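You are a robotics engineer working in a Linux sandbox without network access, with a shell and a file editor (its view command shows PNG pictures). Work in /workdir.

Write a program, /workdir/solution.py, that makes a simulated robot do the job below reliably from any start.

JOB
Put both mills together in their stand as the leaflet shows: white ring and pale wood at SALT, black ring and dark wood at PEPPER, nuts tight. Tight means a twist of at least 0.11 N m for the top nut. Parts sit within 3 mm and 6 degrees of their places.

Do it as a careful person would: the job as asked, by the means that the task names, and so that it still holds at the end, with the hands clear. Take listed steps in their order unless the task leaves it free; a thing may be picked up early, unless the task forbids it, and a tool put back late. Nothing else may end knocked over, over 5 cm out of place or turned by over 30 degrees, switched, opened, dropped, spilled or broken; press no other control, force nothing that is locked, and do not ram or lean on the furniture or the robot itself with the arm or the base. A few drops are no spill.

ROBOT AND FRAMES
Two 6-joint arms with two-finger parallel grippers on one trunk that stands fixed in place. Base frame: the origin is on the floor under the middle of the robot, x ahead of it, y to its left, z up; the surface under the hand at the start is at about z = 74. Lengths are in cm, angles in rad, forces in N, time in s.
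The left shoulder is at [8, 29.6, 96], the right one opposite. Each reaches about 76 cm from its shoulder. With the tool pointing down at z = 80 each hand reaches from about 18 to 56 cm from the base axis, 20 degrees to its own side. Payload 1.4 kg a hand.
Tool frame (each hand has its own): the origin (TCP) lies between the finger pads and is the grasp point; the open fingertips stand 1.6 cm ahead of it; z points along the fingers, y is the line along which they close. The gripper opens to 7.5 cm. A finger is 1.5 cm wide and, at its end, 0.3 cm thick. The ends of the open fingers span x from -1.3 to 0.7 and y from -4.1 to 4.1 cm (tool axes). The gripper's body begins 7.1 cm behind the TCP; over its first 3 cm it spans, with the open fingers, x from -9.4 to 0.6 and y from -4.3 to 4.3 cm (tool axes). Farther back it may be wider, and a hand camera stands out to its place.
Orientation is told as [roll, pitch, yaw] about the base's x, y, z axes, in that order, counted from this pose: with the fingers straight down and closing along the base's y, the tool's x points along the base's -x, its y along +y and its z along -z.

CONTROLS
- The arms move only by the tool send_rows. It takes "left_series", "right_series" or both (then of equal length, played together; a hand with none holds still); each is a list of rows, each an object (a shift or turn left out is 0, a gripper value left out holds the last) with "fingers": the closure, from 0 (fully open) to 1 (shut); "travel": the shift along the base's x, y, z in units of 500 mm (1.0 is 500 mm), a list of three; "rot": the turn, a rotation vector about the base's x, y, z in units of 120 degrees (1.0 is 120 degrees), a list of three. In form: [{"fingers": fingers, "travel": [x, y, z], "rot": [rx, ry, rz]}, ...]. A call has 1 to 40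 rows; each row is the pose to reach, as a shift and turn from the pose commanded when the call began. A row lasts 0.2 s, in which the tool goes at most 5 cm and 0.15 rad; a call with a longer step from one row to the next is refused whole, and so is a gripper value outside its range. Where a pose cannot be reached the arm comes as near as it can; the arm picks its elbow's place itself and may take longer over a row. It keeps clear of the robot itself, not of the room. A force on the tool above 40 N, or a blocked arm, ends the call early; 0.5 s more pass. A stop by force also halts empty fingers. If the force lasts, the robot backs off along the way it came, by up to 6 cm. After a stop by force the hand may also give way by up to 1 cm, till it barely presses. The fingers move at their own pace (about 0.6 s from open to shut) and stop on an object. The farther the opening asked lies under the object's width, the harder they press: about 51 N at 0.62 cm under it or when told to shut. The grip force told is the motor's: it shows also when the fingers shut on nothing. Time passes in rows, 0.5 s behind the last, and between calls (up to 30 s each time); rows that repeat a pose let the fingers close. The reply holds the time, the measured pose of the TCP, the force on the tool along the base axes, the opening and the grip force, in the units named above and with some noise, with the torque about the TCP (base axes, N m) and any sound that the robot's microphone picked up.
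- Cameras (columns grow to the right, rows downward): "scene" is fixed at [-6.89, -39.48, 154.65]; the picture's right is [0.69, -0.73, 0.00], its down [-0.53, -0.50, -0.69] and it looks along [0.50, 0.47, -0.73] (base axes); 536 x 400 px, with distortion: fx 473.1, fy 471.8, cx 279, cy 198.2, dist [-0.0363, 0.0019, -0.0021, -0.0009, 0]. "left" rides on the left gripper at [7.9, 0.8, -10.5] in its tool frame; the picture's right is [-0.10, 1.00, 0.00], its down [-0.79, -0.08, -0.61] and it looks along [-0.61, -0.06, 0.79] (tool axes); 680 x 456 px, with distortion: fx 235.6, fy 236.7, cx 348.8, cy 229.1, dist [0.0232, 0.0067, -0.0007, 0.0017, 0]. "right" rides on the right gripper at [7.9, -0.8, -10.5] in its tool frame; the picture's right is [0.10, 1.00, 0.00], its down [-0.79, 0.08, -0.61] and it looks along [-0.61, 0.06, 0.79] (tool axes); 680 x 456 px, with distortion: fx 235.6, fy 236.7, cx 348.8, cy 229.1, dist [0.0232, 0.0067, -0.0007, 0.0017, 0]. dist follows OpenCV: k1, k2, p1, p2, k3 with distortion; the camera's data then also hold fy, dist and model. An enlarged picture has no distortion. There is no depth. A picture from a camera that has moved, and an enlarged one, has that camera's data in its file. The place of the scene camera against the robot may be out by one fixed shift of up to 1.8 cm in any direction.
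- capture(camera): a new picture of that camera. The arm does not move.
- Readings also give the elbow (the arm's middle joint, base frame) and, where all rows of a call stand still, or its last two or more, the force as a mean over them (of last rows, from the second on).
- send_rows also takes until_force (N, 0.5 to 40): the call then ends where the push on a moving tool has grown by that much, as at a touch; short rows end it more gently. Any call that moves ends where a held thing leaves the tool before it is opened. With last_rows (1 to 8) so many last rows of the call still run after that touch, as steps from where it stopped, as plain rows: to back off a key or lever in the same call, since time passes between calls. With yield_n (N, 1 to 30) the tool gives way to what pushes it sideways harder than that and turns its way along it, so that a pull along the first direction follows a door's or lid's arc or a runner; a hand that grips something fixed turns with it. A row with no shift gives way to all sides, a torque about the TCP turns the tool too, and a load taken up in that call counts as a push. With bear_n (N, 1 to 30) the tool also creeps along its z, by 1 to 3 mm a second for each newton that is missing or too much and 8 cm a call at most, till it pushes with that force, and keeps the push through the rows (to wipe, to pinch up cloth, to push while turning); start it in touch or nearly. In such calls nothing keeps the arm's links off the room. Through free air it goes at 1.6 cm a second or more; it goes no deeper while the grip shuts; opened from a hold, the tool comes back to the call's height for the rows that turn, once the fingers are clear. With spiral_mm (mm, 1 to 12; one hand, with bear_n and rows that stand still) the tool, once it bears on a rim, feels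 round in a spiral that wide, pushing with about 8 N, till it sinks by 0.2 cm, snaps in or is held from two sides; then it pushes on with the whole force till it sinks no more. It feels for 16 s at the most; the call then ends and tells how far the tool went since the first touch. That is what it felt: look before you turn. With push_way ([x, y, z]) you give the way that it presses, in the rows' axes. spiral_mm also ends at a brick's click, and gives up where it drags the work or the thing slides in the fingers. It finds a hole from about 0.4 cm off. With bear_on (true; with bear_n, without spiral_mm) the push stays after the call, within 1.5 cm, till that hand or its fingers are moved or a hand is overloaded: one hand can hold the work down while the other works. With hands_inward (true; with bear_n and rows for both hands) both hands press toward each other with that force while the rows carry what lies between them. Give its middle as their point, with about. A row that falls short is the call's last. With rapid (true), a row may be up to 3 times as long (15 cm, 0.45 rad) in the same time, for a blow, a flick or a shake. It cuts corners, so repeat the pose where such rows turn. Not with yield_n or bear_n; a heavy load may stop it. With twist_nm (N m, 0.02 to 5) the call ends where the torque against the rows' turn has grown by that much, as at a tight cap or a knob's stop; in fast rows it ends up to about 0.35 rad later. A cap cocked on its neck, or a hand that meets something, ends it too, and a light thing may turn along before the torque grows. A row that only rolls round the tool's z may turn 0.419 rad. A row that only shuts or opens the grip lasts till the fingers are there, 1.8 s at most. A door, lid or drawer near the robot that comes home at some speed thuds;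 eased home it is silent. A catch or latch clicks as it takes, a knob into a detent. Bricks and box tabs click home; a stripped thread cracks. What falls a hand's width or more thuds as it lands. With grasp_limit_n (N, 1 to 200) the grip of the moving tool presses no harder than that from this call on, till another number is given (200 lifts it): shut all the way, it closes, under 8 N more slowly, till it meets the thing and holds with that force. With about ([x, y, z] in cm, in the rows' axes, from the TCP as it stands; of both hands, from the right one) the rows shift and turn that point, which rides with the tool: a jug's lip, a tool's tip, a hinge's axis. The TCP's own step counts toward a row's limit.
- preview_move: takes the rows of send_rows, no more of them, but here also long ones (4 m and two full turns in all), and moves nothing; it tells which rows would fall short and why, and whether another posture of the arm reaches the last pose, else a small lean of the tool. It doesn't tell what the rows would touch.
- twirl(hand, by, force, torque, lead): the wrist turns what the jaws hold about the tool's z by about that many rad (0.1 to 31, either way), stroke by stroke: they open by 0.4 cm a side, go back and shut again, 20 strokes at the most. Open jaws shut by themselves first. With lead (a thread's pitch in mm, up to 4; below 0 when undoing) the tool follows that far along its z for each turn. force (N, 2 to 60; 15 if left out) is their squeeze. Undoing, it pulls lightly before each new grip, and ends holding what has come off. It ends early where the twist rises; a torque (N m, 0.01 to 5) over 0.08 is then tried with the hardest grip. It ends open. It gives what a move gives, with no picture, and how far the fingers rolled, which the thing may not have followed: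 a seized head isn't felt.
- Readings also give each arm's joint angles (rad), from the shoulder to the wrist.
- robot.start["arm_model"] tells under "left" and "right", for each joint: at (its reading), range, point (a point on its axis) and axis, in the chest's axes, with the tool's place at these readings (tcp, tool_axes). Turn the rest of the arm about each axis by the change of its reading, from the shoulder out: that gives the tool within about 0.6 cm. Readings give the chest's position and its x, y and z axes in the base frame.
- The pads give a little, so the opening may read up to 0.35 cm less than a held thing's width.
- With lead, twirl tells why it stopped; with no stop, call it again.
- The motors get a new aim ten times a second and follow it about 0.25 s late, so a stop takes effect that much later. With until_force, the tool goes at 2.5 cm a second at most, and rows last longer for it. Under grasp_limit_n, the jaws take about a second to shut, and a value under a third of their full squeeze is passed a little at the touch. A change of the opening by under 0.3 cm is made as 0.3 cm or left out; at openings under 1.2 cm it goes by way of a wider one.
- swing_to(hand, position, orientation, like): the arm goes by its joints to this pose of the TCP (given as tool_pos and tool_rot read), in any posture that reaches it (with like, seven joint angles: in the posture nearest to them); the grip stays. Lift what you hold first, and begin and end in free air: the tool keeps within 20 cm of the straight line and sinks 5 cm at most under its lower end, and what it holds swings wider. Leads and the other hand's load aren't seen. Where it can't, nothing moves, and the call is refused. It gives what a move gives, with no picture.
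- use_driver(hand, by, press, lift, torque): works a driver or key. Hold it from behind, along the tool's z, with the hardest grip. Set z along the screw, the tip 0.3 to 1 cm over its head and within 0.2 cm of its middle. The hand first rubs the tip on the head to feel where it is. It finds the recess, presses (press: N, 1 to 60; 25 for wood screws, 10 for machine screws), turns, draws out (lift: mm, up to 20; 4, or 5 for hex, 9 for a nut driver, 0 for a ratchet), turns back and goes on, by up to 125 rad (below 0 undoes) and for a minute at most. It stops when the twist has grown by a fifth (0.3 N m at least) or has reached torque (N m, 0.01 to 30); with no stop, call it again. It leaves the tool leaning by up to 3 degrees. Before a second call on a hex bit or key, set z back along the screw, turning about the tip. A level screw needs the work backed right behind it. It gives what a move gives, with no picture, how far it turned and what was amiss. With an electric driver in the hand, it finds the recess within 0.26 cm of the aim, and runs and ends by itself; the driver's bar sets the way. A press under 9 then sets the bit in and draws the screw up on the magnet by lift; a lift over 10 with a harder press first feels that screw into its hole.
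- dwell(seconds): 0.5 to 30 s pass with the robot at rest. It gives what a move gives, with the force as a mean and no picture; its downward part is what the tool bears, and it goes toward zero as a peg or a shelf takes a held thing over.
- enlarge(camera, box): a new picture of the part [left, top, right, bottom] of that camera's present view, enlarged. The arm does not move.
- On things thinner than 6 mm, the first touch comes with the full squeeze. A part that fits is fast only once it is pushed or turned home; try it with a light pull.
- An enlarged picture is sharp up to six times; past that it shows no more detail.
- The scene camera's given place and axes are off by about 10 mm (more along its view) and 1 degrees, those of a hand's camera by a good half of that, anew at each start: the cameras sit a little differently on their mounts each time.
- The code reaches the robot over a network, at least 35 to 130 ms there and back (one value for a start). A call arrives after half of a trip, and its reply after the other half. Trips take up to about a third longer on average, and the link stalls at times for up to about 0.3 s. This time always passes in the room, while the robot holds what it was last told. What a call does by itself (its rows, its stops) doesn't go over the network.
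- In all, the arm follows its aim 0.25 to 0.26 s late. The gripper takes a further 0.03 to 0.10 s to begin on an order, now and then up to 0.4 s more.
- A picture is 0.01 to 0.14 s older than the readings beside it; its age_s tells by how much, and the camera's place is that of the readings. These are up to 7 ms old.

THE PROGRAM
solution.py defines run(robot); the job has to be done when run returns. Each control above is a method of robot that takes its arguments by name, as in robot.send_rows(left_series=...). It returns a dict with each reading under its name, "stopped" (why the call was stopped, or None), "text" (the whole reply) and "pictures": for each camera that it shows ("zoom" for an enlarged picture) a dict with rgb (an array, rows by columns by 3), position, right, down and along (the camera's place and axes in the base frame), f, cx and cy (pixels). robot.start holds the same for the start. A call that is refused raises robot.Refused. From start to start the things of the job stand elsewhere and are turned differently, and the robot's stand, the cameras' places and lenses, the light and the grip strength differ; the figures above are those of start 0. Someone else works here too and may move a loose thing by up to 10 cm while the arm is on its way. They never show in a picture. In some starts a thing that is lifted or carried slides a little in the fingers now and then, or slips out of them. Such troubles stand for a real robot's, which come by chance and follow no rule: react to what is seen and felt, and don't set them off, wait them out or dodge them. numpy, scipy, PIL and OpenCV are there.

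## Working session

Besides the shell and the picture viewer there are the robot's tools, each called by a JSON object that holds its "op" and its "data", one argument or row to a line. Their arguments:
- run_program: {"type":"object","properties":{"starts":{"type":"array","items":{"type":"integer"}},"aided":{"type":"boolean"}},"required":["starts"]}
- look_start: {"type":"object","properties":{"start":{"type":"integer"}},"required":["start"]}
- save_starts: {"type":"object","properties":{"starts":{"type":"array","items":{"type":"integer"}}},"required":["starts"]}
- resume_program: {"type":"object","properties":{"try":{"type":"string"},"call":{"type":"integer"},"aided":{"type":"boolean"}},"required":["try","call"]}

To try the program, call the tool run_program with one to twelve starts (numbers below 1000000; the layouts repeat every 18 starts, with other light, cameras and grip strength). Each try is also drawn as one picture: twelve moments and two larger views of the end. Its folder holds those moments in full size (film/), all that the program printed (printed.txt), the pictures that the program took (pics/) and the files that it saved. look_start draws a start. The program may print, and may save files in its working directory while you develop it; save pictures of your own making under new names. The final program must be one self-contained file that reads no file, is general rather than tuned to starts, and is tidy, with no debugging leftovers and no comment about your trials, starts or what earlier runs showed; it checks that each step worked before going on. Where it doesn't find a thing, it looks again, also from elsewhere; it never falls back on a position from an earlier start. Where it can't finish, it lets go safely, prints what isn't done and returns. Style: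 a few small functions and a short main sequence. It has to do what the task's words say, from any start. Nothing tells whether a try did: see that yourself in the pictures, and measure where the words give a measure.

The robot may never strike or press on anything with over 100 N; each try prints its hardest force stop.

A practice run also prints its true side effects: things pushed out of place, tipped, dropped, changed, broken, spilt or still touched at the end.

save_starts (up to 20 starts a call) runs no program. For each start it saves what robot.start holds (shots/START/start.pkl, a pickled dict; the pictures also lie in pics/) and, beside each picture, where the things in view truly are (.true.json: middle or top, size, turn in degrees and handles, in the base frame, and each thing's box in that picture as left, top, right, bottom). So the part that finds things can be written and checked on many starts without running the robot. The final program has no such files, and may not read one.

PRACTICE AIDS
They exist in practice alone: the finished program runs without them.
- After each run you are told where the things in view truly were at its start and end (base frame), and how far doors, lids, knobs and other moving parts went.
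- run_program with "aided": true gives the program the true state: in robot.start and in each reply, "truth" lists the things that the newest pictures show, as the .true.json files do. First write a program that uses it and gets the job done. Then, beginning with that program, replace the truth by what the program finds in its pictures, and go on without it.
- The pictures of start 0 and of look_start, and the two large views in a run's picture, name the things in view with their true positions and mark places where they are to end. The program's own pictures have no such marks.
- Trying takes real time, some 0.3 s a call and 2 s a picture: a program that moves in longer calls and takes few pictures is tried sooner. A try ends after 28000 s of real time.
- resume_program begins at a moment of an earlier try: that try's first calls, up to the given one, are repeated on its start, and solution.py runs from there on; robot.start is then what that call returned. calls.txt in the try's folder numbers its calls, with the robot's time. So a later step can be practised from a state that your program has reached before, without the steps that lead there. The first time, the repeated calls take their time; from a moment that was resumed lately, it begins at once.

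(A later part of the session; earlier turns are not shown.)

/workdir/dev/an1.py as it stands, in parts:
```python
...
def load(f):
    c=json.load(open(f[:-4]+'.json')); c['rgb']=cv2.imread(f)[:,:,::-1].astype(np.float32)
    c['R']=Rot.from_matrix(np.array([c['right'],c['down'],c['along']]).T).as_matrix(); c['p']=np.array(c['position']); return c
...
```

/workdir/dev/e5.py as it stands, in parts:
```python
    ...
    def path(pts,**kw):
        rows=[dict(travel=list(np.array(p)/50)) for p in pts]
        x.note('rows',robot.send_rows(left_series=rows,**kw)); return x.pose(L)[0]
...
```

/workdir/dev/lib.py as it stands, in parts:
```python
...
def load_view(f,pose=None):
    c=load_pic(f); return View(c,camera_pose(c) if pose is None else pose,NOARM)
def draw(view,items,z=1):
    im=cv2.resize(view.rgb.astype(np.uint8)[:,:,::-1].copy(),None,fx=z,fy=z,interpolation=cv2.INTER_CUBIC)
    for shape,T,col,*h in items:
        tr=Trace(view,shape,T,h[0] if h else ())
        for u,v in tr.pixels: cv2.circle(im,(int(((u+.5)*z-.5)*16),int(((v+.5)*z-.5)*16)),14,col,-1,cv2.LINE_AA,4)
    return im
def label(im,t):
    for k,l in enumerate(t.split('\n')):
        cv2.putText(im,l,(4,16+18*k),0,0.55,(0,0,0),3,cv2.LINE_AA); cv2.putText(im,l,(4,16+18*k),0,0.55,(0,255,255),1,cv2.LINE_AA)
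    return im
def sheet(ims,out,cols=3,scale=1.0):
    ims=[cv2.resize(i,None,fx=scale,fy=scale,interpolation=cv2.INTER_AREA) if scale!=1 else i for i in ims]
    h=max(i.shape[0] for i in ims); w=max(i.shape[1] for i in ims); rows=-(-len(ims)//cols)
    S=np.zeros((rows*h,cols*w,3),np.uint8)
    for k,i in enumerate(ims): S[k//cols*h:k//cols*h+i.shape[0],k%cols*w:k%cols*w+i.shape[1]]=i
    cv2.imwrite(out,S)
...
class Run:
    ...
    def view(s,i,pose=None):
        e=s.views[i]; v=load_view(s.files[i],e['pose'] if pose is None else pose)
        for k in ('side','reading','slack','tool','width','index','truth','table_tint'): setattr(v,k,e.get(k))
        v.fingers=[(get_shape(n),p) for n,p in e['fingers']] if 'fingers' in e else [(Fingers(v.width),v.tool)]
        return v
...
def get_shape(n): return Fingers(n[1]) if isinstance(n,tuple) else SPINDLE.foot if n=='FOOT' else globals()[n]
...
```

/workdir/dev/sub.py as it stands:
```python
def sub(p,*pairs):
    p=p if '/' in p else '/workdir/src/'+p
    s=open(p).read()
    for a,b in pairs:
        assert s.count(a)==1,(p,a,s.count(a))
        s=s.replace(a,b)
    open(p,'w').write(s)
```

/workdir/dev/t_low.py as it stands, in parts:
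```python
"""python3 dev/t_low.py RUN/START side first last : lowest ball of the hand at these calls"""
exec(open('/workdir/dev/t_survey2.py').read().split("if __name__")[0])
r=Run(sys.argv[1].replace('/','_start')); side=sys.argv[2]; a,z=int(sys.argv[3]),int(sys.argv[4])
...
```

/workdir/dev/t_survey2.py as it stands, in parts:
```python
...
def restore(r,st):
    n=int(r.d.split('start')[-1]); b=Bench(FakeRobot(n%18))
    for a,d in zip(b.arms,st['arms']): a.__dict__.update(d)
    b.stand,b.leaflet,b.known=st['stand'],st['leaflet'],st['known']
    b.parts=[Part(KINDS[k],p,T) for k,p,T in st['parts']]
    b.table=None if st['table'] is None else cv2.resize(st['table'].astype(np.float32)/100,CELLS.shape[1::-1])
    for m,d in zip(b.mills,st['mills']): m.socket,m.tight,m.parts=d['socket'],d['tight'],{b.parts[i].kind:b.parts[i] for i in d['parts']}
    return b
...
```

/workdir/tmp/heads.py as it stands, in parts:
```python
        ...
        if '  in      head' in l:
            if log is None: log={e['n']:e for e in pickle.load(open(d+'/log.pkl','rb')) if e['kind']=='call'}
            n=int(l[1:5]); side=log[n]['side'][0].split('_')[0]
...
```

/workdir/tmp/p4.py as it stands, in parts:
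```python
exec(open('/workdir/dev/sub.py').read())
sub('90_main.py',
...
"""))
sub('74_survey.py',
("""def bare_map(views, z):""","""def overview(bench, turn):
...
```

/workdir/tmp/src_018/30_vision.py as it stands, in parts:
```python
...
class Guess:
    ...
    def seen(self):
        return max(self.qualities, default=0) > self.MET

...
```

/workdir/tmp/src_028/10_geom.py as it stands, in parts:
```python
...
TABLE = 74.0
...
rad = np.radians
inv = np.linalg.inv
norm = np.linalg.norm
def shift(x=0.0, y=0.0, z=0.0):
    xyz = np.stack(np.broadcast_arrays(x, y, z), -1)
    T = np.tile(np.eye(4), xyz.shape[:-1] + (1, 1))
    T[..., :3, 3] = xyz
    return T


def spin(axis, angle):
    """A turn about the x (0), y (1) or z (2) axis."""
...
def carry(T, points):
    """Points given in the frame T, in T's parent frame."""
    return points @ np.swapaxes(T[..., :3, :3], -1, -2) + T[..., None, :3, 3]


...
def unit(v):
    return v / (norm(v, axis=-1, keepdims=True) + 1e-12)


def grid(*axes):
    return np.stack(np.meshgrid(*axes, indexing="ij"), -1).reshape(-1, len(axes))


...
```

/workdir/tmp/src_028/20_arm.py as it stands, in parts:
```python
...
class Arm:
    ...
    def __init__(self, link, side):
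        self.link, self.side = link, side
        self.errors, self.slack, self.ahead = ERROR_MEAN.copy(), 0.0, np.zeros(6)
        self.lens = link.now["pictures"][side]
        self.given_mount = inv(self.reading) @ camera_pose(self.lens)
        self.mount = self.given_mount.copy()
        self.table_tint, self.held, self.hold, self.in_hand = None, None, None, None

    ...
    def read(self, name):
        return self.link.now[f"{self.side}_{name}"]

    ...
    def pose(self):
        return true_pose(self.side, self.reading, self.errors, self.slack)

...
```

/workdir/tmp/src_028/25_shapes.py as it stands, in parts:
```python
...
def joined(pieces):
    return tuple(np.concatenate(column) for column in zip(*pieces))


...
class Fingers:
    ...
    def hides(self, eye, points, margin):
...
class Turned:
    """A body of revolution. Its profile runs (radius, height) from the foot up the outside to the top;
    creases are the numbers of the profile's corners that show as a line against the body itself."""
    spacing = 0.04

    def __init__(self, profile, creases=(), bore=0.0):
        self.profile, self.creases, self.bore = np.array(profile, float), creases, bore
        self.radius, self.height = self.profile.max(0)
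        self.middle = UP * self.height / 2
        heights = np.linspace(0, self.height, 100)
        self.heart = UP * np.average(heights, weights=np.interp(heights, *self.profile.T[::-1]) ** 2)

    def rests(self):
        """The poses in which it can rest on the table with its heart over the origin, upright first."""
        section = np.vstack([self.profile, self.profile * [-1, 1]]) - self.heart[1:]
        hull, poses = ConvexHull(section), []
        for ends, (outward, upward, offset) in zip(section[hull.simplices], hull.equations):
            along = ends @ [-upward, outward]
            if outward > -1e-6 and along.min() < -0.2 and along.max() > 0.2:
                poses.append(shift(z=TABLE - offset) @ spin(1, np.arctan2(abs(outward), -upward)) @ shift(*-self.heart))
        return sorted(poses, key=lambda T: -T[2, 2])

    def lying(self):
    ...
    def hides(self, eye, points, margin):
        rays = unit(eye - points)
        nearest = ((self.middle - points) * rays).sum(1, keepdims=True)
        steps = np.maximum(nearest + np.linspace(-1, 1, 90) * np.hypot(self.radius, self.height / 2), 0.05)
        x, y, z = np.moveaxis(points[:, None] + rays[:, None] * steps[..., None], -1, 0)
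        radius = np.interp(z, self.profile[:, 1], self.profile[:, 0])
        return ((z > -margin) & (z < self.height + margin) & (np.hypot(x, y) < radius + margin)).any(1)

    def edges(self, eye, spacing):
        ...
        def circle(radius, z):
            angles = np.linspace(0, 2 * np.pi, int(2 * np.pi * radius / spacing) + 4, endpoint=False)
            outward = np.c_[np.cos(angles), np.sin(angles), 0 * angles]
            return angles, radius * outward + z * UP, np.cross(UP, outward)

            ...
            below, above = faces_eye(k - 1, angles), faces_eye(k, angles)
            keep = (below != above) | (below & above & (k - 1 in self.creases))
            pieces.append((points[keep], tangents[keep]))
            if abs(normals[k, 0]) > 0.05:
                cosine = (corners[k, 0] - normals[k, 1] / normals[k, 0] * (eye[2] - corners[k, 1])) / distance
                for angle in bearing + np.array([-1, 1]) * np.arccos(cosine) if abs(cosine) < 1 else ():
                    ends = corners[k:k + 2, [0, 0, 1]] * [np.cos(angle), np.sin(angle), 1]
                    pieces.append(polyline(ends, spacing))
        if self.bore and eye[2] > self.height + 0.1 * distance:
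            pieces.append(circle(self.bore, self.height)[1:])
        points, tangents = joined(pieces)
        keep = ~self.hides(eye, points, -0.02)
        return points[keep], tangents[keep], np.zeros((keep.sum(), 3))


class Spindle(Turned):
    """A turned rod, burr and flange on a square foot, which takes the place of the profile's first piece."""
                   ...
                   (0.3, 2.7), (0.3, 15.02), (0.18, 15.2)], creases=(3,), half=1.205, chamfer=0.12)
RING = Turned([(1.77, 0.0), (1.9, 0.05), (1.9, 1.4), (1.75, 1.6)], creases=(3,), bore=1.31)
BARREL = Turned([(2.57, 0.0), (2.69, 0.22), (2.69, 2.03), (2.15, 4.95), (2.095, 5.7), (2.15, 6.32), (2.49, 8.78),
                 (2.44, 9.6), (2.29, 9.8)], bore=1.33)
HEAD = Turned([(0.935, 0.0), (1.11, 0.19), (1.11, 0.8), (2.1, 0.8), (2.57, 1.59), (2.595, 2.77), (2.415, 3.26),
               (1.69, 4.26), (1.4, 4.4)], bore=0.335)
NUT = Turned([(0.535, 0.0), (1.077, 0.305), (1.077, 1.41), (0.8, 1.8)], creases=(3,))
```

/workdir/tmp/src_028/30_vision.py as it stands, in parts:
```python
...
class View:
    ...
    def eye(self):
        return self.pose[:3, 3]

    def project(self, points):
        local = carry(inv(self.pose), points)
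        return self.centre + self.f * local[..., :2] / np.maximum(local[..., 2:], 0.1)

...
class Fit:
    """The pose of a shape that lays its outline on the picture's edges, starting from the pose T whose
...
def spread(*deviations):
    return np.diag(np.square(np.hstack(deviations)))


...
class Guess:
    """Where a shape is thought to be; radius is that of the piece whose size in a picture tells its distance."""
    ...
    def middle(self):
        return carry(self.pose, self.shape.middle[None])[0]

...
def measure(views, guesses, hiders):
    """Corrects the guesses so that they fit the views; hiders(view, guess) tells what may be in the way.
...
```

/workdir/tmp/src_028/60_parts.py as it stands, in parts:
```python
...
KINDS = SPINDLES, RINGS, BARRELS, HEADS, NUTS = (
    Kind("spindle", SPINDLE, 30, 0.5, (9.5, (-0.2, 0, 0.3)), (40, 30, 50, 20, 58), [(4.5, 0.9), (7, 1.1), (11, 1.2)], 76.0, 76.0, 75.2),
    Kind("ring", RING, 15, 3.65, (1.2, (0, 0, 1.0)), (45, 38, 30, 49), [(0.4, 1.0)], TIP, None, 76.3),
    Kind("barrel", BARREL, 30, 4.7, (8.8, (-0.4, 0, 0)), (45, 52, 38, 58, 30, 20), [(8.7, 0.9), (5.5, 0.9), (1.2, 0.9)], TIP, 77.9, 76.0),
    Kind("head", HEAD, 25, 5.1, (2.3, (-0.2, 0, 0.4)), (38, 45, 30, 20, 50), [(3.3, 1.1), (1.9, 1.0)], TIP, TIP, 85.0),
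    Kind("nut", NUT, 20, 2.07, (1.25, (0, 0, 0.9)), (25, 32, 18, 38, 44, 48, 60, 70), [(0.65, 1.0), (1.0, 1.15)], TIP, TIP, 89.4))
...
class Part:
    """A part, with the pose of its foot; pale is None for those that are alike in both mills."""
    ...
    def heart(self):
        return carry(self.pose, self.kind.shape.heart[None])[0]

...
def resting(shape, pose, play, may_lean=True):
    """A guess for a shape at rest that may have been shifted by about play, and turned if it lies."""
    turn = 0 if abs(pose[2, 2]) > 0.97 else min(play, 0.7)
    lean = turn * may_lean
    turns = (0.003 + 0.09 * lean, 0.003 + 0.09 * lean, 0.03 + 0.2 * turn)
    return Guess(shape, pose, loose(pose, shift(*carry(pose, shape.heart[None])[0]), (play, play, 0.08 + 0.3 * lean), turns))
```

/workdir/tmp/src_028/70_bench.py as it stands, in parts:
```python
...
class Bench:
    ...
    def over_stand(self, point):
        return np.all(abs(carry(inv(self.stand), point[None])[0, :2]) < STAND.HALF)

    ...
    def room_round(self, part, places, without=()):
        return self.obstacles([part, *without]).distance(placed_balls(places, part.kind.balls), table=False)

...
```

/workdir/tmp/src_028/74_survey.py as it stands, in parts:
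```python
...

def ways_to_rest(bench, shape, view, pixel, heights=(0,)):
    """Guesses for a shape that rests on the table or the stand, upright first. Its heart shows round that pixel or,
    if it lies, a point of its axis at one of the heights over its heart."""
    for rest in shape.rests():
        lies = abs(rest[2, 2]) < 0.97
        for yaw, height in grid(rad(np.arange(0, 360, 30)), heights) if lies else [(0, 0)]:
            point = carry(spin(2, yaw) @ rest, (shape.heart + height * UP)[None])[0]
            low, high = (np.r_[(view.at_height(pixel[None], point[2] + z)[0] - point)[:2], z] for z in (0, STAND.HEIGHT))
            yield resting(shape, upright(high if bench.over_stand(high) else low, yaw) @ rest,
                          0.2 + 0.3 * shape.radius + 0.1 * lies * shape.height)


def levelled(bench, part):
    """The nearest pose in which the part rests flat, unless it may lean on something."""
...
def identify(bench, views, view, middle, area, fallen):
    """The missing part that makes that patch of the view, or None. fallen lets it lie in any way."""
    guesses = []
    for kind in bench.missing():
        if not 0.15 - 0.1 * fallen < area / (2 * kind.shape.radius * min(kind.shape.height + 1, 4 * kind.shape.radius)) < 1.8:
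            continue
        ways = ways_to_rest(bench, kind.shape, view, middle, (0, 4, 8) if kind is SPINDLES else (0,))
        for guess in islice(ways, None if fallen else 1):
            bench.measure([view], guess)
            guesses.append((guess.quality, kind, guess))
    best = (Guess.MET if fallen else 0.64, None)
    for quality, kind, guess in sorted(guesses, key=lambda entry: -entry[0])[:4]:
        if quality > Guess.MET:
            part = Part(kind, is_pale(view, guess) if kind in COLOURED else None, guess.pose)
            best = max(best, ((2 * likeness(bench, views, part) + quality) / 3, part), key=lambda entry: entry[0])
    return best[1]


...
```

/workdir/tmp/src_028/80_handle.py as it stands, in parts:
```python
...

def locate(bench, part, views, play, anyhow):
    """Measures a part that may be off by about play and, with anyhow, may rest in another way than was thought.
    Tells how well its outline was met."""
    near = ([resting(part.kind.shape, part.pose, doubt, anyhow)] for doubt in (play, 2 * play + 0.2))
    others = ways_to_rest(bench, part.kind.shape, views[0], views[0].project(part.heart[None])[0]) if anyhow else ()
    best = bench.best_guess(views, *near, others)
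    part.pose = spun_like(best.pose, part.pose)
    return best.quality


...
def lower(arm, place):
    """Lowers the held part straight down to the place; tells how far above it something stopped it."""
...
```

View /workdir/tmp/a.png

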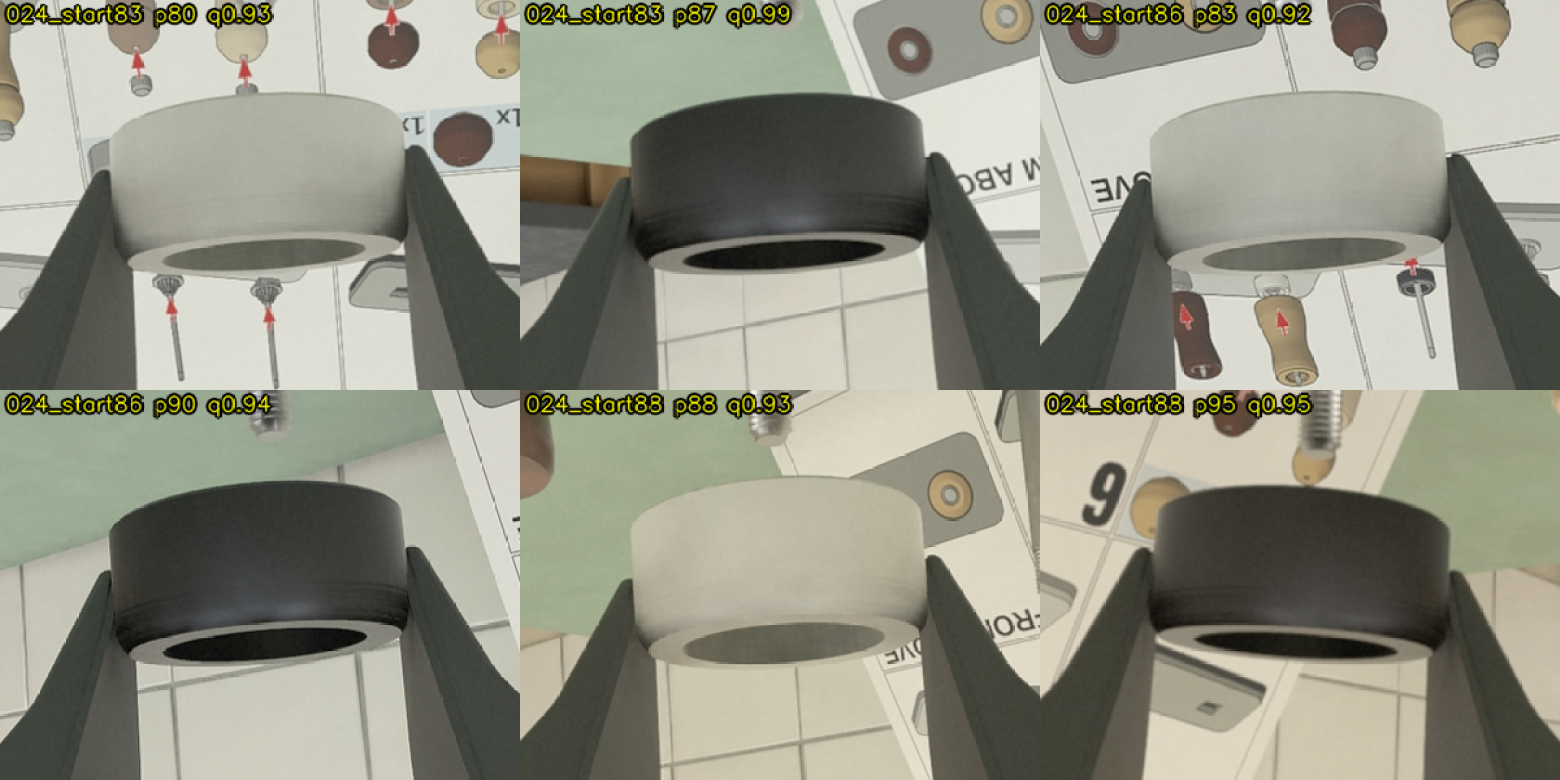

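```bash
cd /workdir && cat dev/sub.py && cat dev/t_survey2.py | head -40 && cat src/10_geom.py | sed -n 1,139p | grep -E "^def |^[A-Z_]+ ?[,=]|^from|^import" && grep -c INSPECT runs/02[1-7]_*/log.txt | grep -v ":0"
```

```text
def sub(p,*pairs):
    p=p if '/' in p else '/workdir/src/'+p
    s=open(p).read()
    for a,b in pairs:
        assert s.count(a)==1,(p,a,s.count(a))
        s=s.replace(a,b)
    open(p,'w').write(s)
"""replay of the first survey of full runs: python3 dev/t_survey2.py 017_start0 ..."""
exec(open('/workdir/dev/lib.py').read())
def restore(r,st):
    n=int(r.d.split('start')[-1]); b=Bench(FakeRobot(n%18))
    for a,d in zip(b.arms,st['arms']): a.__dict__.update(d)
    b.stand,b.leaflet,b.known=st['stand'],st['leaflet'],st['known']
    b.parts=[Part(KINDS[k],p,T) for k,p,T in st['parts']]
    b.table=None if st['table'] is None else cv2.resize(st['table'].astype(np.float32)/100,CELLS.shape[1::-1])
    for m,d in zip(b.mills,st['mills']): m.socket,m.tight,m.parts=d['socket'],d['tight'],{b.parts[i].kind:b.parts[i] for i in d['parts']}
    return b
def first_survey(r):
    ks=[k for k,e in enumerate(r.log) if e['kind']=='state']
    for a,z in zip(ks,ks[1:]):
        if r.log[a]['state']['stand'] is not None and r.log[z]['state']['known']:
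            return restore(r,r.log[a]['state']),[r.view(e['index']) for e in r.log[a:z] if e['kind']=='view'],r.log[a]['state']['G']
if __name__=='__main__':
  for d in sys.argv[1:]:
    t0=time.time(); r=Run(d); s=int(d.split('start')[-1])%18; got=first_survey(r)
    if not got: print(d,'none'); continue
    b,V,G=got; G=np.r_[b.stand[:2,3]-true_stand(s)[:2,3],0]
    b.table=bare_map(V,TABLE+.2); b.leaflet=leaflet_in(b.table)
    n=[0]; _id=identify
    def identify(*a): n[0]+=1; return _id(*a)
    gather(b,V)
    identify=_id; out=[]
    for p in b.parts:
        t=min([t for t in things(s) if p.kind.name in t['name']],key=lambda t:norm(p.middle-t['centre'])); e=p.middle-G-t['centre']
        out.append(f"{p.kind.name[0]}{'' if p.pale is None else 'P' if p.pale else 'D'} {norm(e[:2]):.1f}/{e[2]:.1f}")
    print(d,len(b.parts),'missing',[k.name for k in b.missing()],'tries',n[0],f'{time.time()-t0:.0f}s\n   ',' '.join(sorted(out)))
from copy import copy
from itertools import islice, product
from types import SimpleNamespace
import cv2
import numpy as np
from scipy.linalg import block_diag
from scipy.optimize import least_squares
from scipy.spatial import ConvexHull, HalfspaceIntersection
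from scipy.spatial.transform import Rotation
TABLE = 74.0
UP = np.array([0.0, 0.0, 1.0])
def shift(x=0.0, y=0.0, z=0.0):
def spin(axis, angle):
def from_twist(v):
def to_twist(T):
def carry(T, points):
def adjoint(T):
def jacobian(function, x, step=1e-4):
def unit(v):
def grid(*axes):
def wrap(angle, period=2 * np.pi):
def upright(foot, yaw):
def yaw_of(T):
def spun_like(T, model):
FINGERS_DOWN = spin(1, np.pi)
def hand_pose(position, heading, tilt):
SHOULDERS = {"left": np.array([6.0, 30.0, 96.0]), "right": np.array([6.0, -30.0, 96.0])}
UPPER_ARM, FOREARM, WRIST, ELBOW_BEND = 26.40, 25.22, 7.39, 0.2402
FLANGE_TO_TOOL = FINGERS_DOWN @ shift(4.39, 0, 16.64)
JOINT_AXES = (2, 1, 1, 1, 0, 2)
LINKS = (shift(), shift(2), shift(z=UPPER_ARM) @ spin(1, -ELBOW_BEND),
JOINT_LOW = np.array([-2.5, -1.536, 0.035, -1.536, -1.536, -2.059])
JOINT_HIGH = np.array([2.5, 2.059, 3.054, 1.536, 1.536, 2.059])
def joint_frames(side, q, links=LINKS):
def joint_angles(side, T, least_bend=0.0):
runs/022_start54/log.txt:9
runs/022_start55/log.txt:8
runs/022_start56/log.txt:1
runs/022_start57/log.txt:6
runs/022_start58/log.txt:1
runs/022_start60/log.txt:6
runs/022_start62/log.txt:1
runs/022_start64/log.txt:2
runs/022_start66/log.txt:1
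runs/024_start73/log.txt:2
runs/024_start75/log.txt:12
runs/024_start77/log.txt:5
runs/024_start80/log.txt:2
runs/024_start81/log.txt:1
runs/024_start83/log.txt:1
runs/024_start85/log.txt:4
runs/024_start86/log.txt:1
runs/024_start87/log.txt:3
runs/024_start89/log.txt:2
runs/026_start101/log.txt:5
runs/027_start101/log.txt:1
```

```bash
cd /workdir && cat > dev/t_inspect.py <<'E'
"""python3 dev/t_inspect.py [filter] : replays the two-view looks at loose parts from an upright prior; tmp/cases.pkl caches"""
exec(open('/workdir/dev/t_survey2.py').read().split("if __name__")[0])
import re
def cases():
    out=[]
    for d in sorted(glob.glob('/workdir/runs/0[2-9]*')):
        if not os.path.exists(d+'/log.pkl') or 'INSPECT' not in open(d+'/log.txt').read(): continue
        r=Run(d); last=None; seen=set()
        for l in open(d+'/log.txt'):
            m=re.search(r' b \[([\d, ]+)\] (\w+) round',l)
            if m: last=[int(x) for x in m[1].split(',')],m[2]
            if 'INSPECT' in l and last and 'tilt' in l:
                ids,name=last; k=next(k for k,e in enumerate(r.log) if e['kind']=='view' and e['index']==ids[0])
                st=next(e['state'] for e in r.log[k::-1] if e['kind']=='state'); f=next(e for e in r.log[k:] if e['kind']=='fit')
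                kind=[q.shape for q in KINDS].index(globals()[name]); mid=carry(f['T'],KINDS[kind].shape.middle[None])[0]
                T=[t for i in ids for t in r.views[i]['truth'] or [] if KINDS[kind].name in t['name']]
                if not T: continue
                t=min(T,key=lambda t:norm(t['centre']+st['G']-mid))
                key=(name,*np.round(t['centre']),*np.round(r.views[ids[0]]['pose'][:3,3]/3))
                if norm(t['centre']+st['G']-mid)>2.5 or key in seen: continue
                seen.add(key); out.append(dict(run=os.path.basename(d),ids=ids,kind=kind,truth=t,state=st,prior=f['T'],hiders=f['hiders'],
                    views=[(r.files[i],r.views[i]) for i in ids]))
    return out
def case_views(c):
    V=[]
    for f,e in c['views']:
        v=load_view(f,e['pose']); v.table_tint=e['table_tint']; v.fingers=[(get_shape(n),p) for n,p in e['fingers']]; v.index=e['index']; V.append(v)
    return V
def case_bench(c):
    class R: d='x_start'+c['run'].split('start')[1]
    b=restore(R,c['state']); sh={id(k.shape):k for k in KINDS}
    b.parts=[Part(sh[id(get_shape(n))],None,p) for n,p in c['hiders'] if not isinstance(n,tuple)]
    return b
if __name__=='__main__':
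    if not os.path.exists('/workdir/tmp/cases.pkl'): pickle.dump(cases(),open('/workdir/tmp/cases.pkl','wb'))
    ims=[]; bad=0; n=0
    for c in pickle.load(open('/workdir/tmp/cases.pkl','rb')):
        kind=KINDS[c['kind']]
        if len(sys.argv)>1 and not re.search(sys.argv[1],c['run']+kind.name): continue
        b,V,t=case_bench(c),case_views(c),c['truth']; p=Part(kind,None,c['prior']); t0=time.time()
        if kind in (RINGS,HEADS,NUTS): p.pose=shift(*p.heart[:2],TABLE+2*b.over_stand(p.heart))@shift(*np.r_[np.random.default_rng(0).normal(0,.3,2),0])
        q=locate(b,p,V,0.6,True); p.pose=levelled(b,p); tilt=np.degrees(np.arccos(p.pose[2,2])); e=p.middle-c['state']['G']-t['centre']
        ok=q>Guess.SURE and abs(tilt-t['tilt'])<8 and norm(e)<0.7; bad+=not ok; n+=1
        ang=np.degrees(np.arccos(unit(V[0].eye-p.middle)@unit(V[-1].eye-p.middle)))
        print('   ' if ok else '!! ',c['run'],c['ids'],kind.name,f"q {q:.2f} tilt {tilt:.0f}/{t['tilt']} err {norm(e):.2f} stereo {ang:.0f} {time.time()-t0:.0f}s",flush=True)
        ims+=[label(draw(v,[(kind.shape,p.pose,(0,0,255))]),f"{c['run']} {v.index} q{q:.2f}") for v in V]
    print('bad',bad,'of',n); sheet(ims[:36],'/workdir/tmp/a.png',6,.42)
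E
time python3 dev/t_inspect.py | tee tmp/insp0.txt
```

```text
    022_start54 [119, 120] barrel q 0.97 tilt 92/92 err 0.24 stereo 15 0s
    022_start54 [335, 336] nut q 0.91 tilt 0/0 err 0.37 stereo 8 0s
    022_start55 [84, 85] spindle q 0.74 tilt 96/96 err 0.31 stereo 73 4s
!!  022_start55 [163, 164] spindle q 0.73 tilt 102/96 err 0.86 stereo 77 4s
    022_start55 [277, 278] spindle q 0.72 tilt 98/96 err 0.25 stereo 73 4s
    022_start56 [222, 223] barrel q 0.92 tilt 92/92 err 0.21 stereo 106 0s
    022_start57 [194, 195] nut q 0.79 tilt 90/89 err 0.06 stereo 114 4s
    022_start57 [382, 383] nut q 0.91 tilt 90/89 err 0.08 stereo 115 4s
    022_start58 [188, 189] barrel q 0.97 tilt 92/92 err 0.10 stereo 76 0s
!!  022_start60 [84, 85] spindle q 0.69 tilt 96/89 err 0.99 stereo 121 4s
    022_start60 [129, 130] spindle q 0.72 tilt 89/89 err 0.40 stereo 117 4s
    022_start60 [204, 205] barrel q 0.94 tilt 92/92 err 0.24 stereo 77 0s
    022_start62 [122, 123] barrel q 0.97 tilt 92/92 err 0.16 stereo 105 1s
    022_start64 [97, 98] spindle q 0.76 tilt 96/96 err 0.53 stereo 113 4s
    022_start64 [132, 133] spindle q 0.83 tilt 96/96 err 0.48 stereo 113 4s
    022_start66 [130, 131] barrel q 0.96 tilt 92/92 err 0.15 stereo 105 0s
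    024_start73 [154, 155] head q 0.88 tilt 180/180 err 0.17 stereo 108 11s
    024_start73 [160, 161] head q 0.89 tilt 89/90 err 0.46 stereo 66 10s
    024_start75 [159, 160] barrel q 0.95 tilt 92/92 err 0.24 stereo 40 0s
    024_start75 [193, 194] barrel q 0.95 tilt 92/92 err 0.28 stereo 41 0s
    024_start77 [199] nut q 0.93 tilt 90/89 err 0.43 stereo 0 2s
    024_start77 [266, 267] nut q 0.92 tilt 180/180 err 0.31 stereo 85 4s
    024_start77 [273, 274] nut q 0.94 tilt 90/90 err 0.14 stereo 2 3s
    024_start80 [252, 253] nut q 0.80 tilt 90/89 err 0.13 stereo 99 3s
    024_start80 [258, 259] nut q 0.89 tilt 90/89 err 0.16 stereo 116 3s
    024_start81 [88, 89] nut q 0.91 tilt 0/0 err 0.25 stereo 25 0s
    024_start83 [89, 90] nut q 0.89 tilt 0/0 err 0.29 stereo 73 0s
    024_start85 [54, 55] barrel q 0.86 tilt 92/92 err 0.22 stereo 76 4s
    024_start85 [91, 92] nut q 0.94 tilt 0/0 err 0.08 stereo 57 0s
    024_start85 [109, 110] barrel q 0.93 tilt 92/92 err 0.15 stereo 86 4s
    024_start85 [115, 116] barrel q 0.93 tilt 92/92 err 0.22 stereo 67 0s
    024_start86 [92, 93] nut q 0.89 tilt 0/0 err 0.24 stereo 64 0s
    024_start87 [227, 228] nut q 0.89 tilt 90/90 err 0.38 stereo 103 4s
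    024_start87 [267, 268] nut q 0.90 tilt 90/90 err 0.17 stereo 106 3s
!!  024_start87 [274, 275] nut q 0.64 tilt 90/90 err 0.39 stereo 116 3s
    024_start89 [193, 194] nut q 0.82 tilt 90/89 err 0.25 stereo 81 3s
    024_start89 [200, 201] nut q 0.81 tilt 90/89 err 0.31 stereo 76 3s
    026_start101 [72, 73] barrel q 0.96 tilt 106/106 err 0.52 stereo 0 0s
    026_start101 [74, 75] barrel q 0.96 tilt 106/106 err 0.35 stereo 11 0s
    026_start101 [104, 105] barrel q 0.93 tilt 92/92 err 0.12 stereo 61 0s
    026_start101 [106, 107] barrel q 0.95 tilt 92/92 err 0.31 stereo 18 0s
    026_start101 [112, 113] barrel q 0.98 tilt 92/92 err 0.26 stereo 17 0s
    027_start101 [108, 109] barrel q 0.95 tilt 106/106 err 0.16 stereo 67 0s
!!  030_start123 [59, 60] head q 0.65 tilt 126/155 err 0.20 stereo 0 10s
!!  030_start123 [91, 92] head q 0.70 tilt 130/155 err 0.24 stereo 1 11s
bad 5 of 45
real	2m10.449s
user	2m9.236s
sys	0m1.219s
```

```bash
cd /workdir && python3 - <<'E'
exec(open('/workdir/dev/sub.py').read())
sub('25_shapes.py',
('''    creases are the numbers of the profile's corners that show as a line against the body itself."""''',
 '''    creases are the numbers of the profile's corners that show as a line against the body itself, and bores the
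    radii of the holes in its foot and its top."""'''),
('''creases=(), bore=0.0):
        self.profile, self.creases, self.bore = np.array(profile, float), creases, bore''',
 '''creases=(), bores=(0, 0)):
        self.profile, self.creases, self.bores = np.array(profile, float), creases, bores'''),
('''    def rests(self):
        """The poses in which it can rest on the table with its heart over the origin, upright first."""
        section = np.vstack([self.profile, self.profile * [-1, 1]]) - self.heart[1:]
        hull, poses = ConvexHull(section), []
        for ends, (outward, upward, offset) in zip(section[hull.simplices], hull.equations):
            along = ends @ [-upward, outward]
            if outward > -1e-6 and along.min() < -0.2 and along.max() > 0.2:
                poses.append(shift(z=TABLE - offset) @ spin(1, np.arctan2(abs(outward), -upward)) @ shift(*-self.heart))
        return sorted(poses, key=lambda T: -T[2, 2])
''',
'''    def tilted(self, angle):
        """The pose in which it touches the table, so far from upright, with its heart over the origin."""
        depth = ((self.profile - self.heart[1:]) @ [np.sin(angle), -np.cos(angle)]).max()
        return shift(z=TABLE + depth) @ spin(1, angle) @ shift(*-self.heart)

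    def rests(self):
        """The poses in which it can rest on the table by itself, upright first."""
        section = np.vstack([self.profile, self.profile * [-1, 1]]) - self.heart[1:]
        hull, angles = ConvexHull(section), []
        for ends, (outward, upward, _) in zip(section[hull.simplices], hull.equations):
            along = ends @ [-upward, outward]
            if outward > -1e-6 and along.min() < -0.2 and along.max() > 0.2:
                angles.append(np.arctan2(abs(outward), -upward))
        return [self.tilted(angle) for angle in sorted(angles)]
'''),
('''        if self.bore and eye[2] > self.height + 0.1 * distance:
            pieces.append(circle(self.bore, self.height)[1:])
''','''        for bore, z, outward in zip(self.bores, (0, self.height), (-1, 1)):
            if bore and outward * (eye[2] - z) > 0.1 * distance:
                pieces.append(circle(bore, z)[1:])
'''),
('(1.75, 1.6)], creases=(3,), bore=1.31)','(1.75, 1.6)], creases=(1, 3), bores=(1.31, 1.31))'),
('(2.29, 9.8)], bore=1.33)','(2.29, 9.8)], bores=(0, 1.33))'),
('(1.4, 4.4)], bore=0.335)','(1.4, 4.4)], creases=(0, 3), bores=(0.335, 0.335))'),
('(0.8, 1.8)], creases=(3,))','(0.8, 1.8)], creases=(3,), bores=(0.3, 0))'))
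sub('74_survey.py',
('''def ways_to_rest(bench, shape, view, pixel, heights=(0,)):
    """Guesses for a shape that rests on the table or the stand, upright first. Its heart shows round that pixel or,
    if it lies, a point of its axis at one of the heights over its heart."""
    for rest in shape.rests():''',
'''def ways_to_rest(bench, shape, rests, view, pixel, heights=(0,)):
    """Guesses for a shape that is on the table or the stand in one of the rests. Its heart shows round that pixel or,
    if it lies, a point of its axis at one of the heights over its heart."""
    for rest in rests:'''),
('ways_to_rest(bench, kind.shape, view, middle,','ways_to_rest(bench, kind.shape, kind.shape.rests(), view, middle,'))
sub('80_handle.py',
('''def locate(bench, part, views, play, anyhow):
    """Measures a part that may be off by about play and, with anyhow, may rest in another way than was thought.
    Tells how well its outline was met."""
    near = ([resting(part.kind.shape, part.pose, doubt, anyhow)] for doubt in (play, 2 * play + 0.2))
    others = ways_to_rest(bench, part.kind.shape, views[0], views[0].project(part.heart[None])[0]) if anyhow else ()
''',
'''def locate(bench, part, views, play, anyhow):
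    """Measures a part that may be off by about play and, with anyhow, may rest in another way than was thought;
    with two views it may also lean on something. Tells how well its outline was met."""
    shape = part.kind.shape
    near = ([resting(shape, part.pose, doubt, anyhow)] for doubt in (play, 2 * play + 0.2))
    leans = len(views) > 1 and bench.room_round(part, part.pose) < 1
    rests = shape.rests() + [shape.tilted(rad(angle)) for angle in range(20, 161, 20) if leans]
    others = ways_to_rest(bench, shape, rests, views[0], views[0].project(part.heart[None])[0]) if anyhow else ()
'''))
E
python3 dev/t_inspect.py 'head|nut' | tee tmp/insp1.txt
```

```text
    022_start54 [335, 336] nut q 0.91 tilt 0/0 err 0.37 stereo 8 0s
    022_start57 [194, 195] nut q 0.68 tilt 90/89 err 0.13 stereo 114 4s
    022_start57 [382, 383] nut q 0.73 tilt 90/89 err 0.18 stereo 115 4s
    024_start73 [154, 155] head q 0.84 tilt 180/180 err 0.16 stereo 108 11s
    024_start73 [160, 161] head q 0.89 tilt 89/90 err 0.46 stereo 66 11s
    024_start77 [199] nut q 0.81 tilt 90/89 err 0.44 stereo 0 1s
    024_start77 [266, 267] nut q 0.77 tilt 180/180 err 0.31 stereo 85 3s
    024_start77 [273, 274] nut q 0.94 tilt 90/90 err 0.20 stereo 2 3s
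    024_start80 [252, 253] nut q 0.82 tilt 90/89 err 0.09 stereo 99 3s
    024_start80 [258, 259] nut q 0.90 tilt 90/89 err 0.13 stereo 116 3s
    024_start81 [88, 89] nut q 0.91 tilt 0/0 err 0.25 stereo 25 0s
    024_start83 [89, 90] nut q 0.89 tilt 0/0 err 0.29 stereo 73 0s
    024_start85 [91, 92] nut q 0.94 tilt 0/0 err 0.08 stereo 57 0s
    024_start86 [92, 93] nut q 0.89 tilt 0/0 err 0.24 stereo 64 0s
    024_start87 [227, 228] nut q 0.80 tilt 90/90 err 0.38 stereo 103 3s
    024_start87 [267, 268] nut q 0.81 tilt 90/90 err 0.29 stereo 106 3s
!!  024_start87 [274, 275] nut q 0.65 tilt 90/90 err 0.41 stereo 116 3s
    024_start89 [193, 194] nut q 0.82 tilt 90/89 err 0.25 stereo 81 3s
    024_start89 [200, 201] nut q 0.83 tilt 90/89 err 0.33 stereo 76 3s
    030_start123 [59, 60] head q 0.94 tilt 155/155 err 0.11 stereo 0 33s
    030_start123 [91, 92] head q 0.90 tilt 155/155 err 0.19 stereo 1 35s
bad 1 of 21
```

```bash
cd /workdir && cat > tmp/t1.py <<'E'
exec(open('/workdir/dev/t_inspect.py').read().split("if __name__=='__main__':\n    if not os")[0])
ims=[]
for c in pickle.load(open('/workdir/tmp/cases.pkl','rb')):
    if c['kind']!=4 or c['truth']['tilt']<50 or (c['run'],c['ids'][0]) not in [('022_start57',194),('022_start57',382),('024_start77',266),('024_start87',227),('024_start87',267),('024_start87',274)]: continue
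    b,V=case_bench(c),case_views(c); p=Part(NUTS,None,c['prior']); NUT.bores=(0,0)
    locate(b,p,V,0.6,True)
    for v in V:
        NUT.bores=(0,0); f=Fit(v,NUT,p.pose,spread([.2]*3,[.03]*3)); qs=[]
        for r in (0,.26,.3,.34,.38,.42,.46):
            NUT.bores=(r,0); qs.append(Fit(v,NUT,f.pose,spread([.02]*3,[.01]*3)).quality)
        print(c['run'],v.index,np.round(qs,2))
        NUT.bores=(.3,0); u,w=v.project(carry(f.pose,NUT.middle[None]))[0]
        ims.append(label(cv2.getRectSubPix(draw(v,[(NUT,f.pose,(0,0,255))],3),(400,400),(float(3*u),float(3*w))),f"{c['run']} {v.index}"))
sheet(ims,'tmp/a.png',4)
E
python3 tmp/t1.py
```

```text
022_start57 194 [0.79 0.71 0.69 0.71 0.67 0.67 0.64]
022_start57 195 [0.67 0.65 0.63 0.62 0.61 0.57 0.54]
022_start57 382 [0.91 0.76 0.74 0.72 0.73 0.76 0.78]
022_start57 383 [0.57 0.57 0.57 0.57 0.57 0.57 0.57]
024_start77 266 [0.92 0.83 0.77 0.76 0.77 0.78 0.74]
024_start77 267 [0.91 0.78 0.75 0.74 0.76 0.78 0.82]
024_start87 227 [0.73 0.73 0.73 0.73 0.73 0.73 0.73]
024_start87 228 [0.9  0.8  0.81 0.88 0.76 0.69 0.68]
024_start87 267 [0.8 0.8 0.8 0.8 0.8 0.8 0.8]
024_start87 268 [0.91 0.77 0.81 0.91 0.76 0.69 0.68]
024_start87 274 [0.67 0.67 0.67 0.67 0.67 0.67 0.67]
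024_start87 275 [0.71 0.71 0.71 0.71 0.71 0.71 0.71]
```

View /workdir/tmp/a.png

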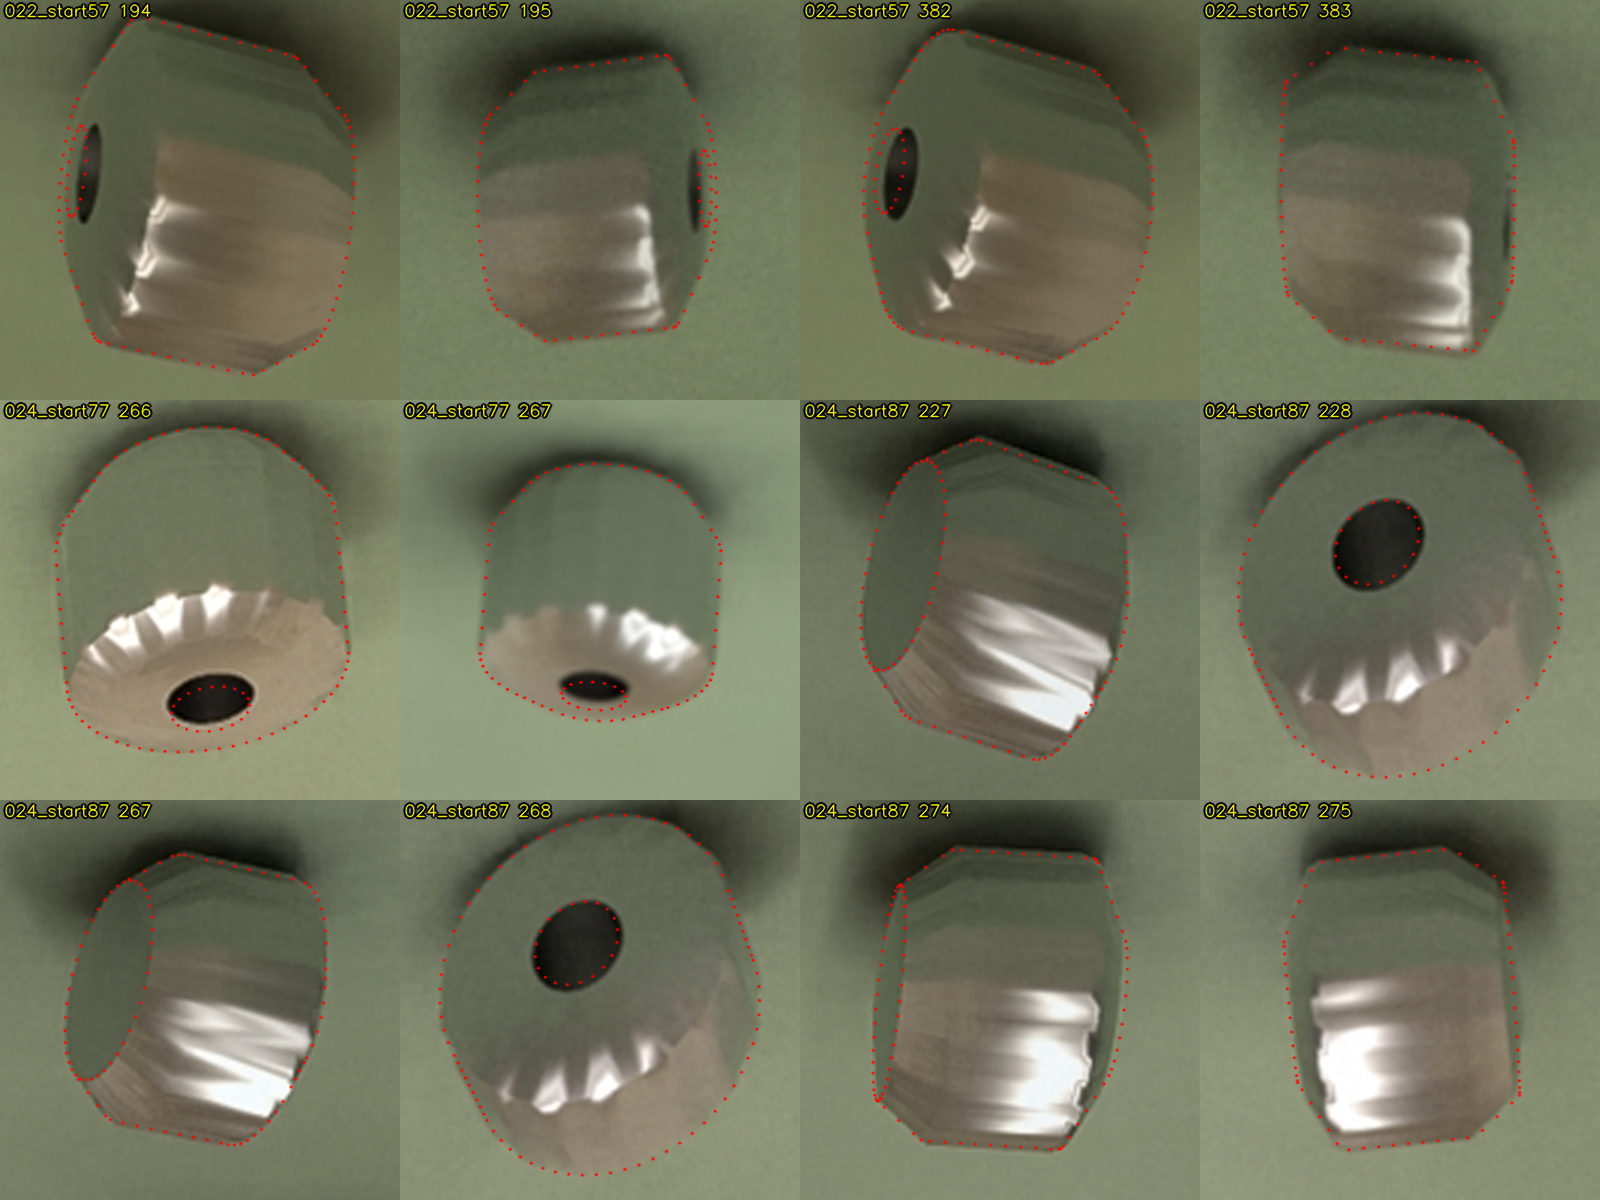

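```bash
cd /workdir && python3 - <<'E'
exec(open('/workdir/dev/sub.py').read())
sub('25_shapes.py',
('''and bores the
    radii of the holes in its foot and its top."""''','''and bores the
    rims (radius, height) of the holes in its ends."""'''),
('bores=(0, 0)):','bores=()):'),
('''        for bore, z, outward in zip(self.bores, (0, self.height), (-1, 1)):
            if bore and outward * (eye[2] - z) > 0.1 * distance:
                pieces.append(circle(bore, z)[1:])
        points, tangents = joined(pieces)
        keep = ~self.hides(eye, points, -0.02)
        return points[keep], tangents[keep], np.zeros((keep.sum(), 3))
''','''        points, tangents = joined(pieces)
        keep = ~self.hides(eye, points, -0.02)
        rims = [circle(radius, z)[1:] for radius, z in self.bores if np.sign(z - self.middle[2]) * (eye[2] - z) > 0.1 * distance]
        points, tangents = joined([(points[keep], tangents[keep]), *rims])
        return points, tangents, np.zeros_like(points)
'''),
('bores=(1.31, 1.31))','bores=[(1.31, 0.0), (1.31, 1.6)])'),
('bores=(0, 1.33))','bores=[(1.33, 9.8)])'),
('bores=(0.335, 0.335))','bores=[(0.335, 0.0), (0.335, 4.4)])'),
('bores=(0.3, 0))','bores=[(0.33, 0.12)])'))
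E
cat > tmp/t1.py <<'E'
exec(open('/workdir/dev/t_inspect.py').read().split("if __name__=='__main__':\n    if not os")[0])
for K,RS,ZS in ((4,(.3,.32,.34,.36),(.04,.08,.11,.14,.18)),(3,(.31,.335,.36,.39),(0,.04,.08,.12)),(2,(1.95,2.0,2.05,2.1,2.15,2.2,2.25),(0,.1,.2,.3))):
  kind=KINDS[K]; S=kind.shape; keep=list(S.bores); top=[b for b in keep if b[1]>1]; tot=[]; base=[]
  for c in pickle.load(open('/workdir/tmp/cases.pkl','rb')):
    if c['kind']!=K or c['truth']['tilt']<50: continue
    b,V=case_bench(c),case_views(c); p=Part(kind,None,c['prior']); S.bores=keep
    locate(b,p,V,0.6,True)
    for v in V:
        eye=carry(inv(p.pose),v.eye[None])[0]
        if eye[2]>-0.1*norm(eye[:2]): continue
        S.bores=top; f=Fit(v,S,p.pose,spread([.2]*3,[.03]*3)); qs=[]; base.append(f.quality)
        for r,z in grid(RS,ZS):
            S.bores=top+[(r,z)]; qs.append(Fit(v,S,f.pose,spread([.05]*3,[.02]*3)).quality)
        tot.append(qs)
  S.bores=keep
  print(kind.name,len(tot),'without',np.mean(base).round(2),RS,ZS); print(np.mean(tot,0).reshape(len(RS),-1))
E
python3 tmp/t1.py
```

```text
nut 15 without 0.84 (0.3, 0.32, 0.34, 0.36) (0.04, 0.08, 0.11, 0.14, 0.18)
[[0.81 0.83 0.8  0.78 0.75]
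 [0.83 0.85 0.85 0.81 0.76]
 [0.8  0.85 0.84 0.82 0.77]
 [0.74 0.77 0.78 0.76 0.73]]
head 7 without 0.88 (0.31, 0.335, 0.36, 0.39) (0, 0.04, 0.08, 0.12)
[[0.89 0.87 0.83 0.85]
 [0.89 0.87 0.82 0.85]
 [0.88 0.85 0.82 0.84]
 [0.87 0.84 0.82 0.84]]
barrel 8 without 0.91 (1.95, 2.0, 2.05, 2.1, 2.15, 2.2, 2.25) (0, 0.1, 0.2, 0.3)
[[0.8  0.84 0.85 0.79]
 [0.8  0.79 0.81 0.77]
 [0.84 0.8  0.78 0.76]
 [0.84 0.84 0.77 0.75]
 [0.79 0.79 0.76 0.75]
 [0.76 0.76 0.75 0.74]
 [0.73 0.73 0.73 0.74]]
```

```bash
cd /workdir && sed -i 's/bores=\[(0.33, 0.12)\]/bores=[(0.33, 0.09)]/' src/25_shapes.py && cat > tmp/t2.py <<'E'
exec(open('/workdir/dev/lib.py').read())
import re
for name in ('RING','NUT'):
  S=globals()[name]; rows=[]
  for d in sorted(glob.glob('/workdir/runs/024_*')):
    r=Run(d); L=open(d+'/log.txt').read()
    for m in re.finditer(r'PICK %s.*\n((?:.* b \[\d+\] %s.*\n){4})'%(name.lower(),name),L):
        row=[]
        for i,play in zip(map(int,re.findall(r' b \[(\d+)\]',m[1])),(.8,.5,.2,.12)):
            e=max([e for e in r.fits if e['index']==i],key=lambda e:e['quality']); v=r.view(i); h=[(get_shape(n),p) for n,p in e['hiders']]
            if e['pose'][2,2]<.97: break
            qs=[]
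            for T in (e['pose'], e['pose']@shift(z=S.height)@spin(1,np.pi)):
                g=resting(S,T,play); measure([v],[g],lambda *a:h); qs.append(g.quality)
            row+=qs
        if len(row)==8: rows.append(row)
  rows=np.array(rows); print(name,len(rows)); print('up  ',rows[:,::2].mean(0),rows[:,::2].min(0)); print('flip',rows[:,1::2].mean(0),rows[:,1::2].max(0)); D=rows[:,::2]-rows[:,1::2]; print('diff min',D.min(0),'10%',np.percentile(D,10,axis=0))
E
python3 tmp/t2.py
```

```text
RING 17
up   [0.93 0.94 0.95 0.93] [0.87 0.88 0.9  0.89]
flip [0.64 0.62 0.64 0.66] [0.72 0.68 0.69 0.7 ]
diff min [0.25 0.27 0.25 0.24] 10% [0.26 0.27 0.27 0.25]
NUT 23
up   [0.83 0.81 0.8  0.8 ] [0.69 0.7  0.72 0.72]
flip [0.45 0.42 0.45 0.48] [0.56 0.5  0.54 0.66]
diff min [0.21 0.25 0.24 0.08] 10% [0.24 0.3  0.29 0.18]
```

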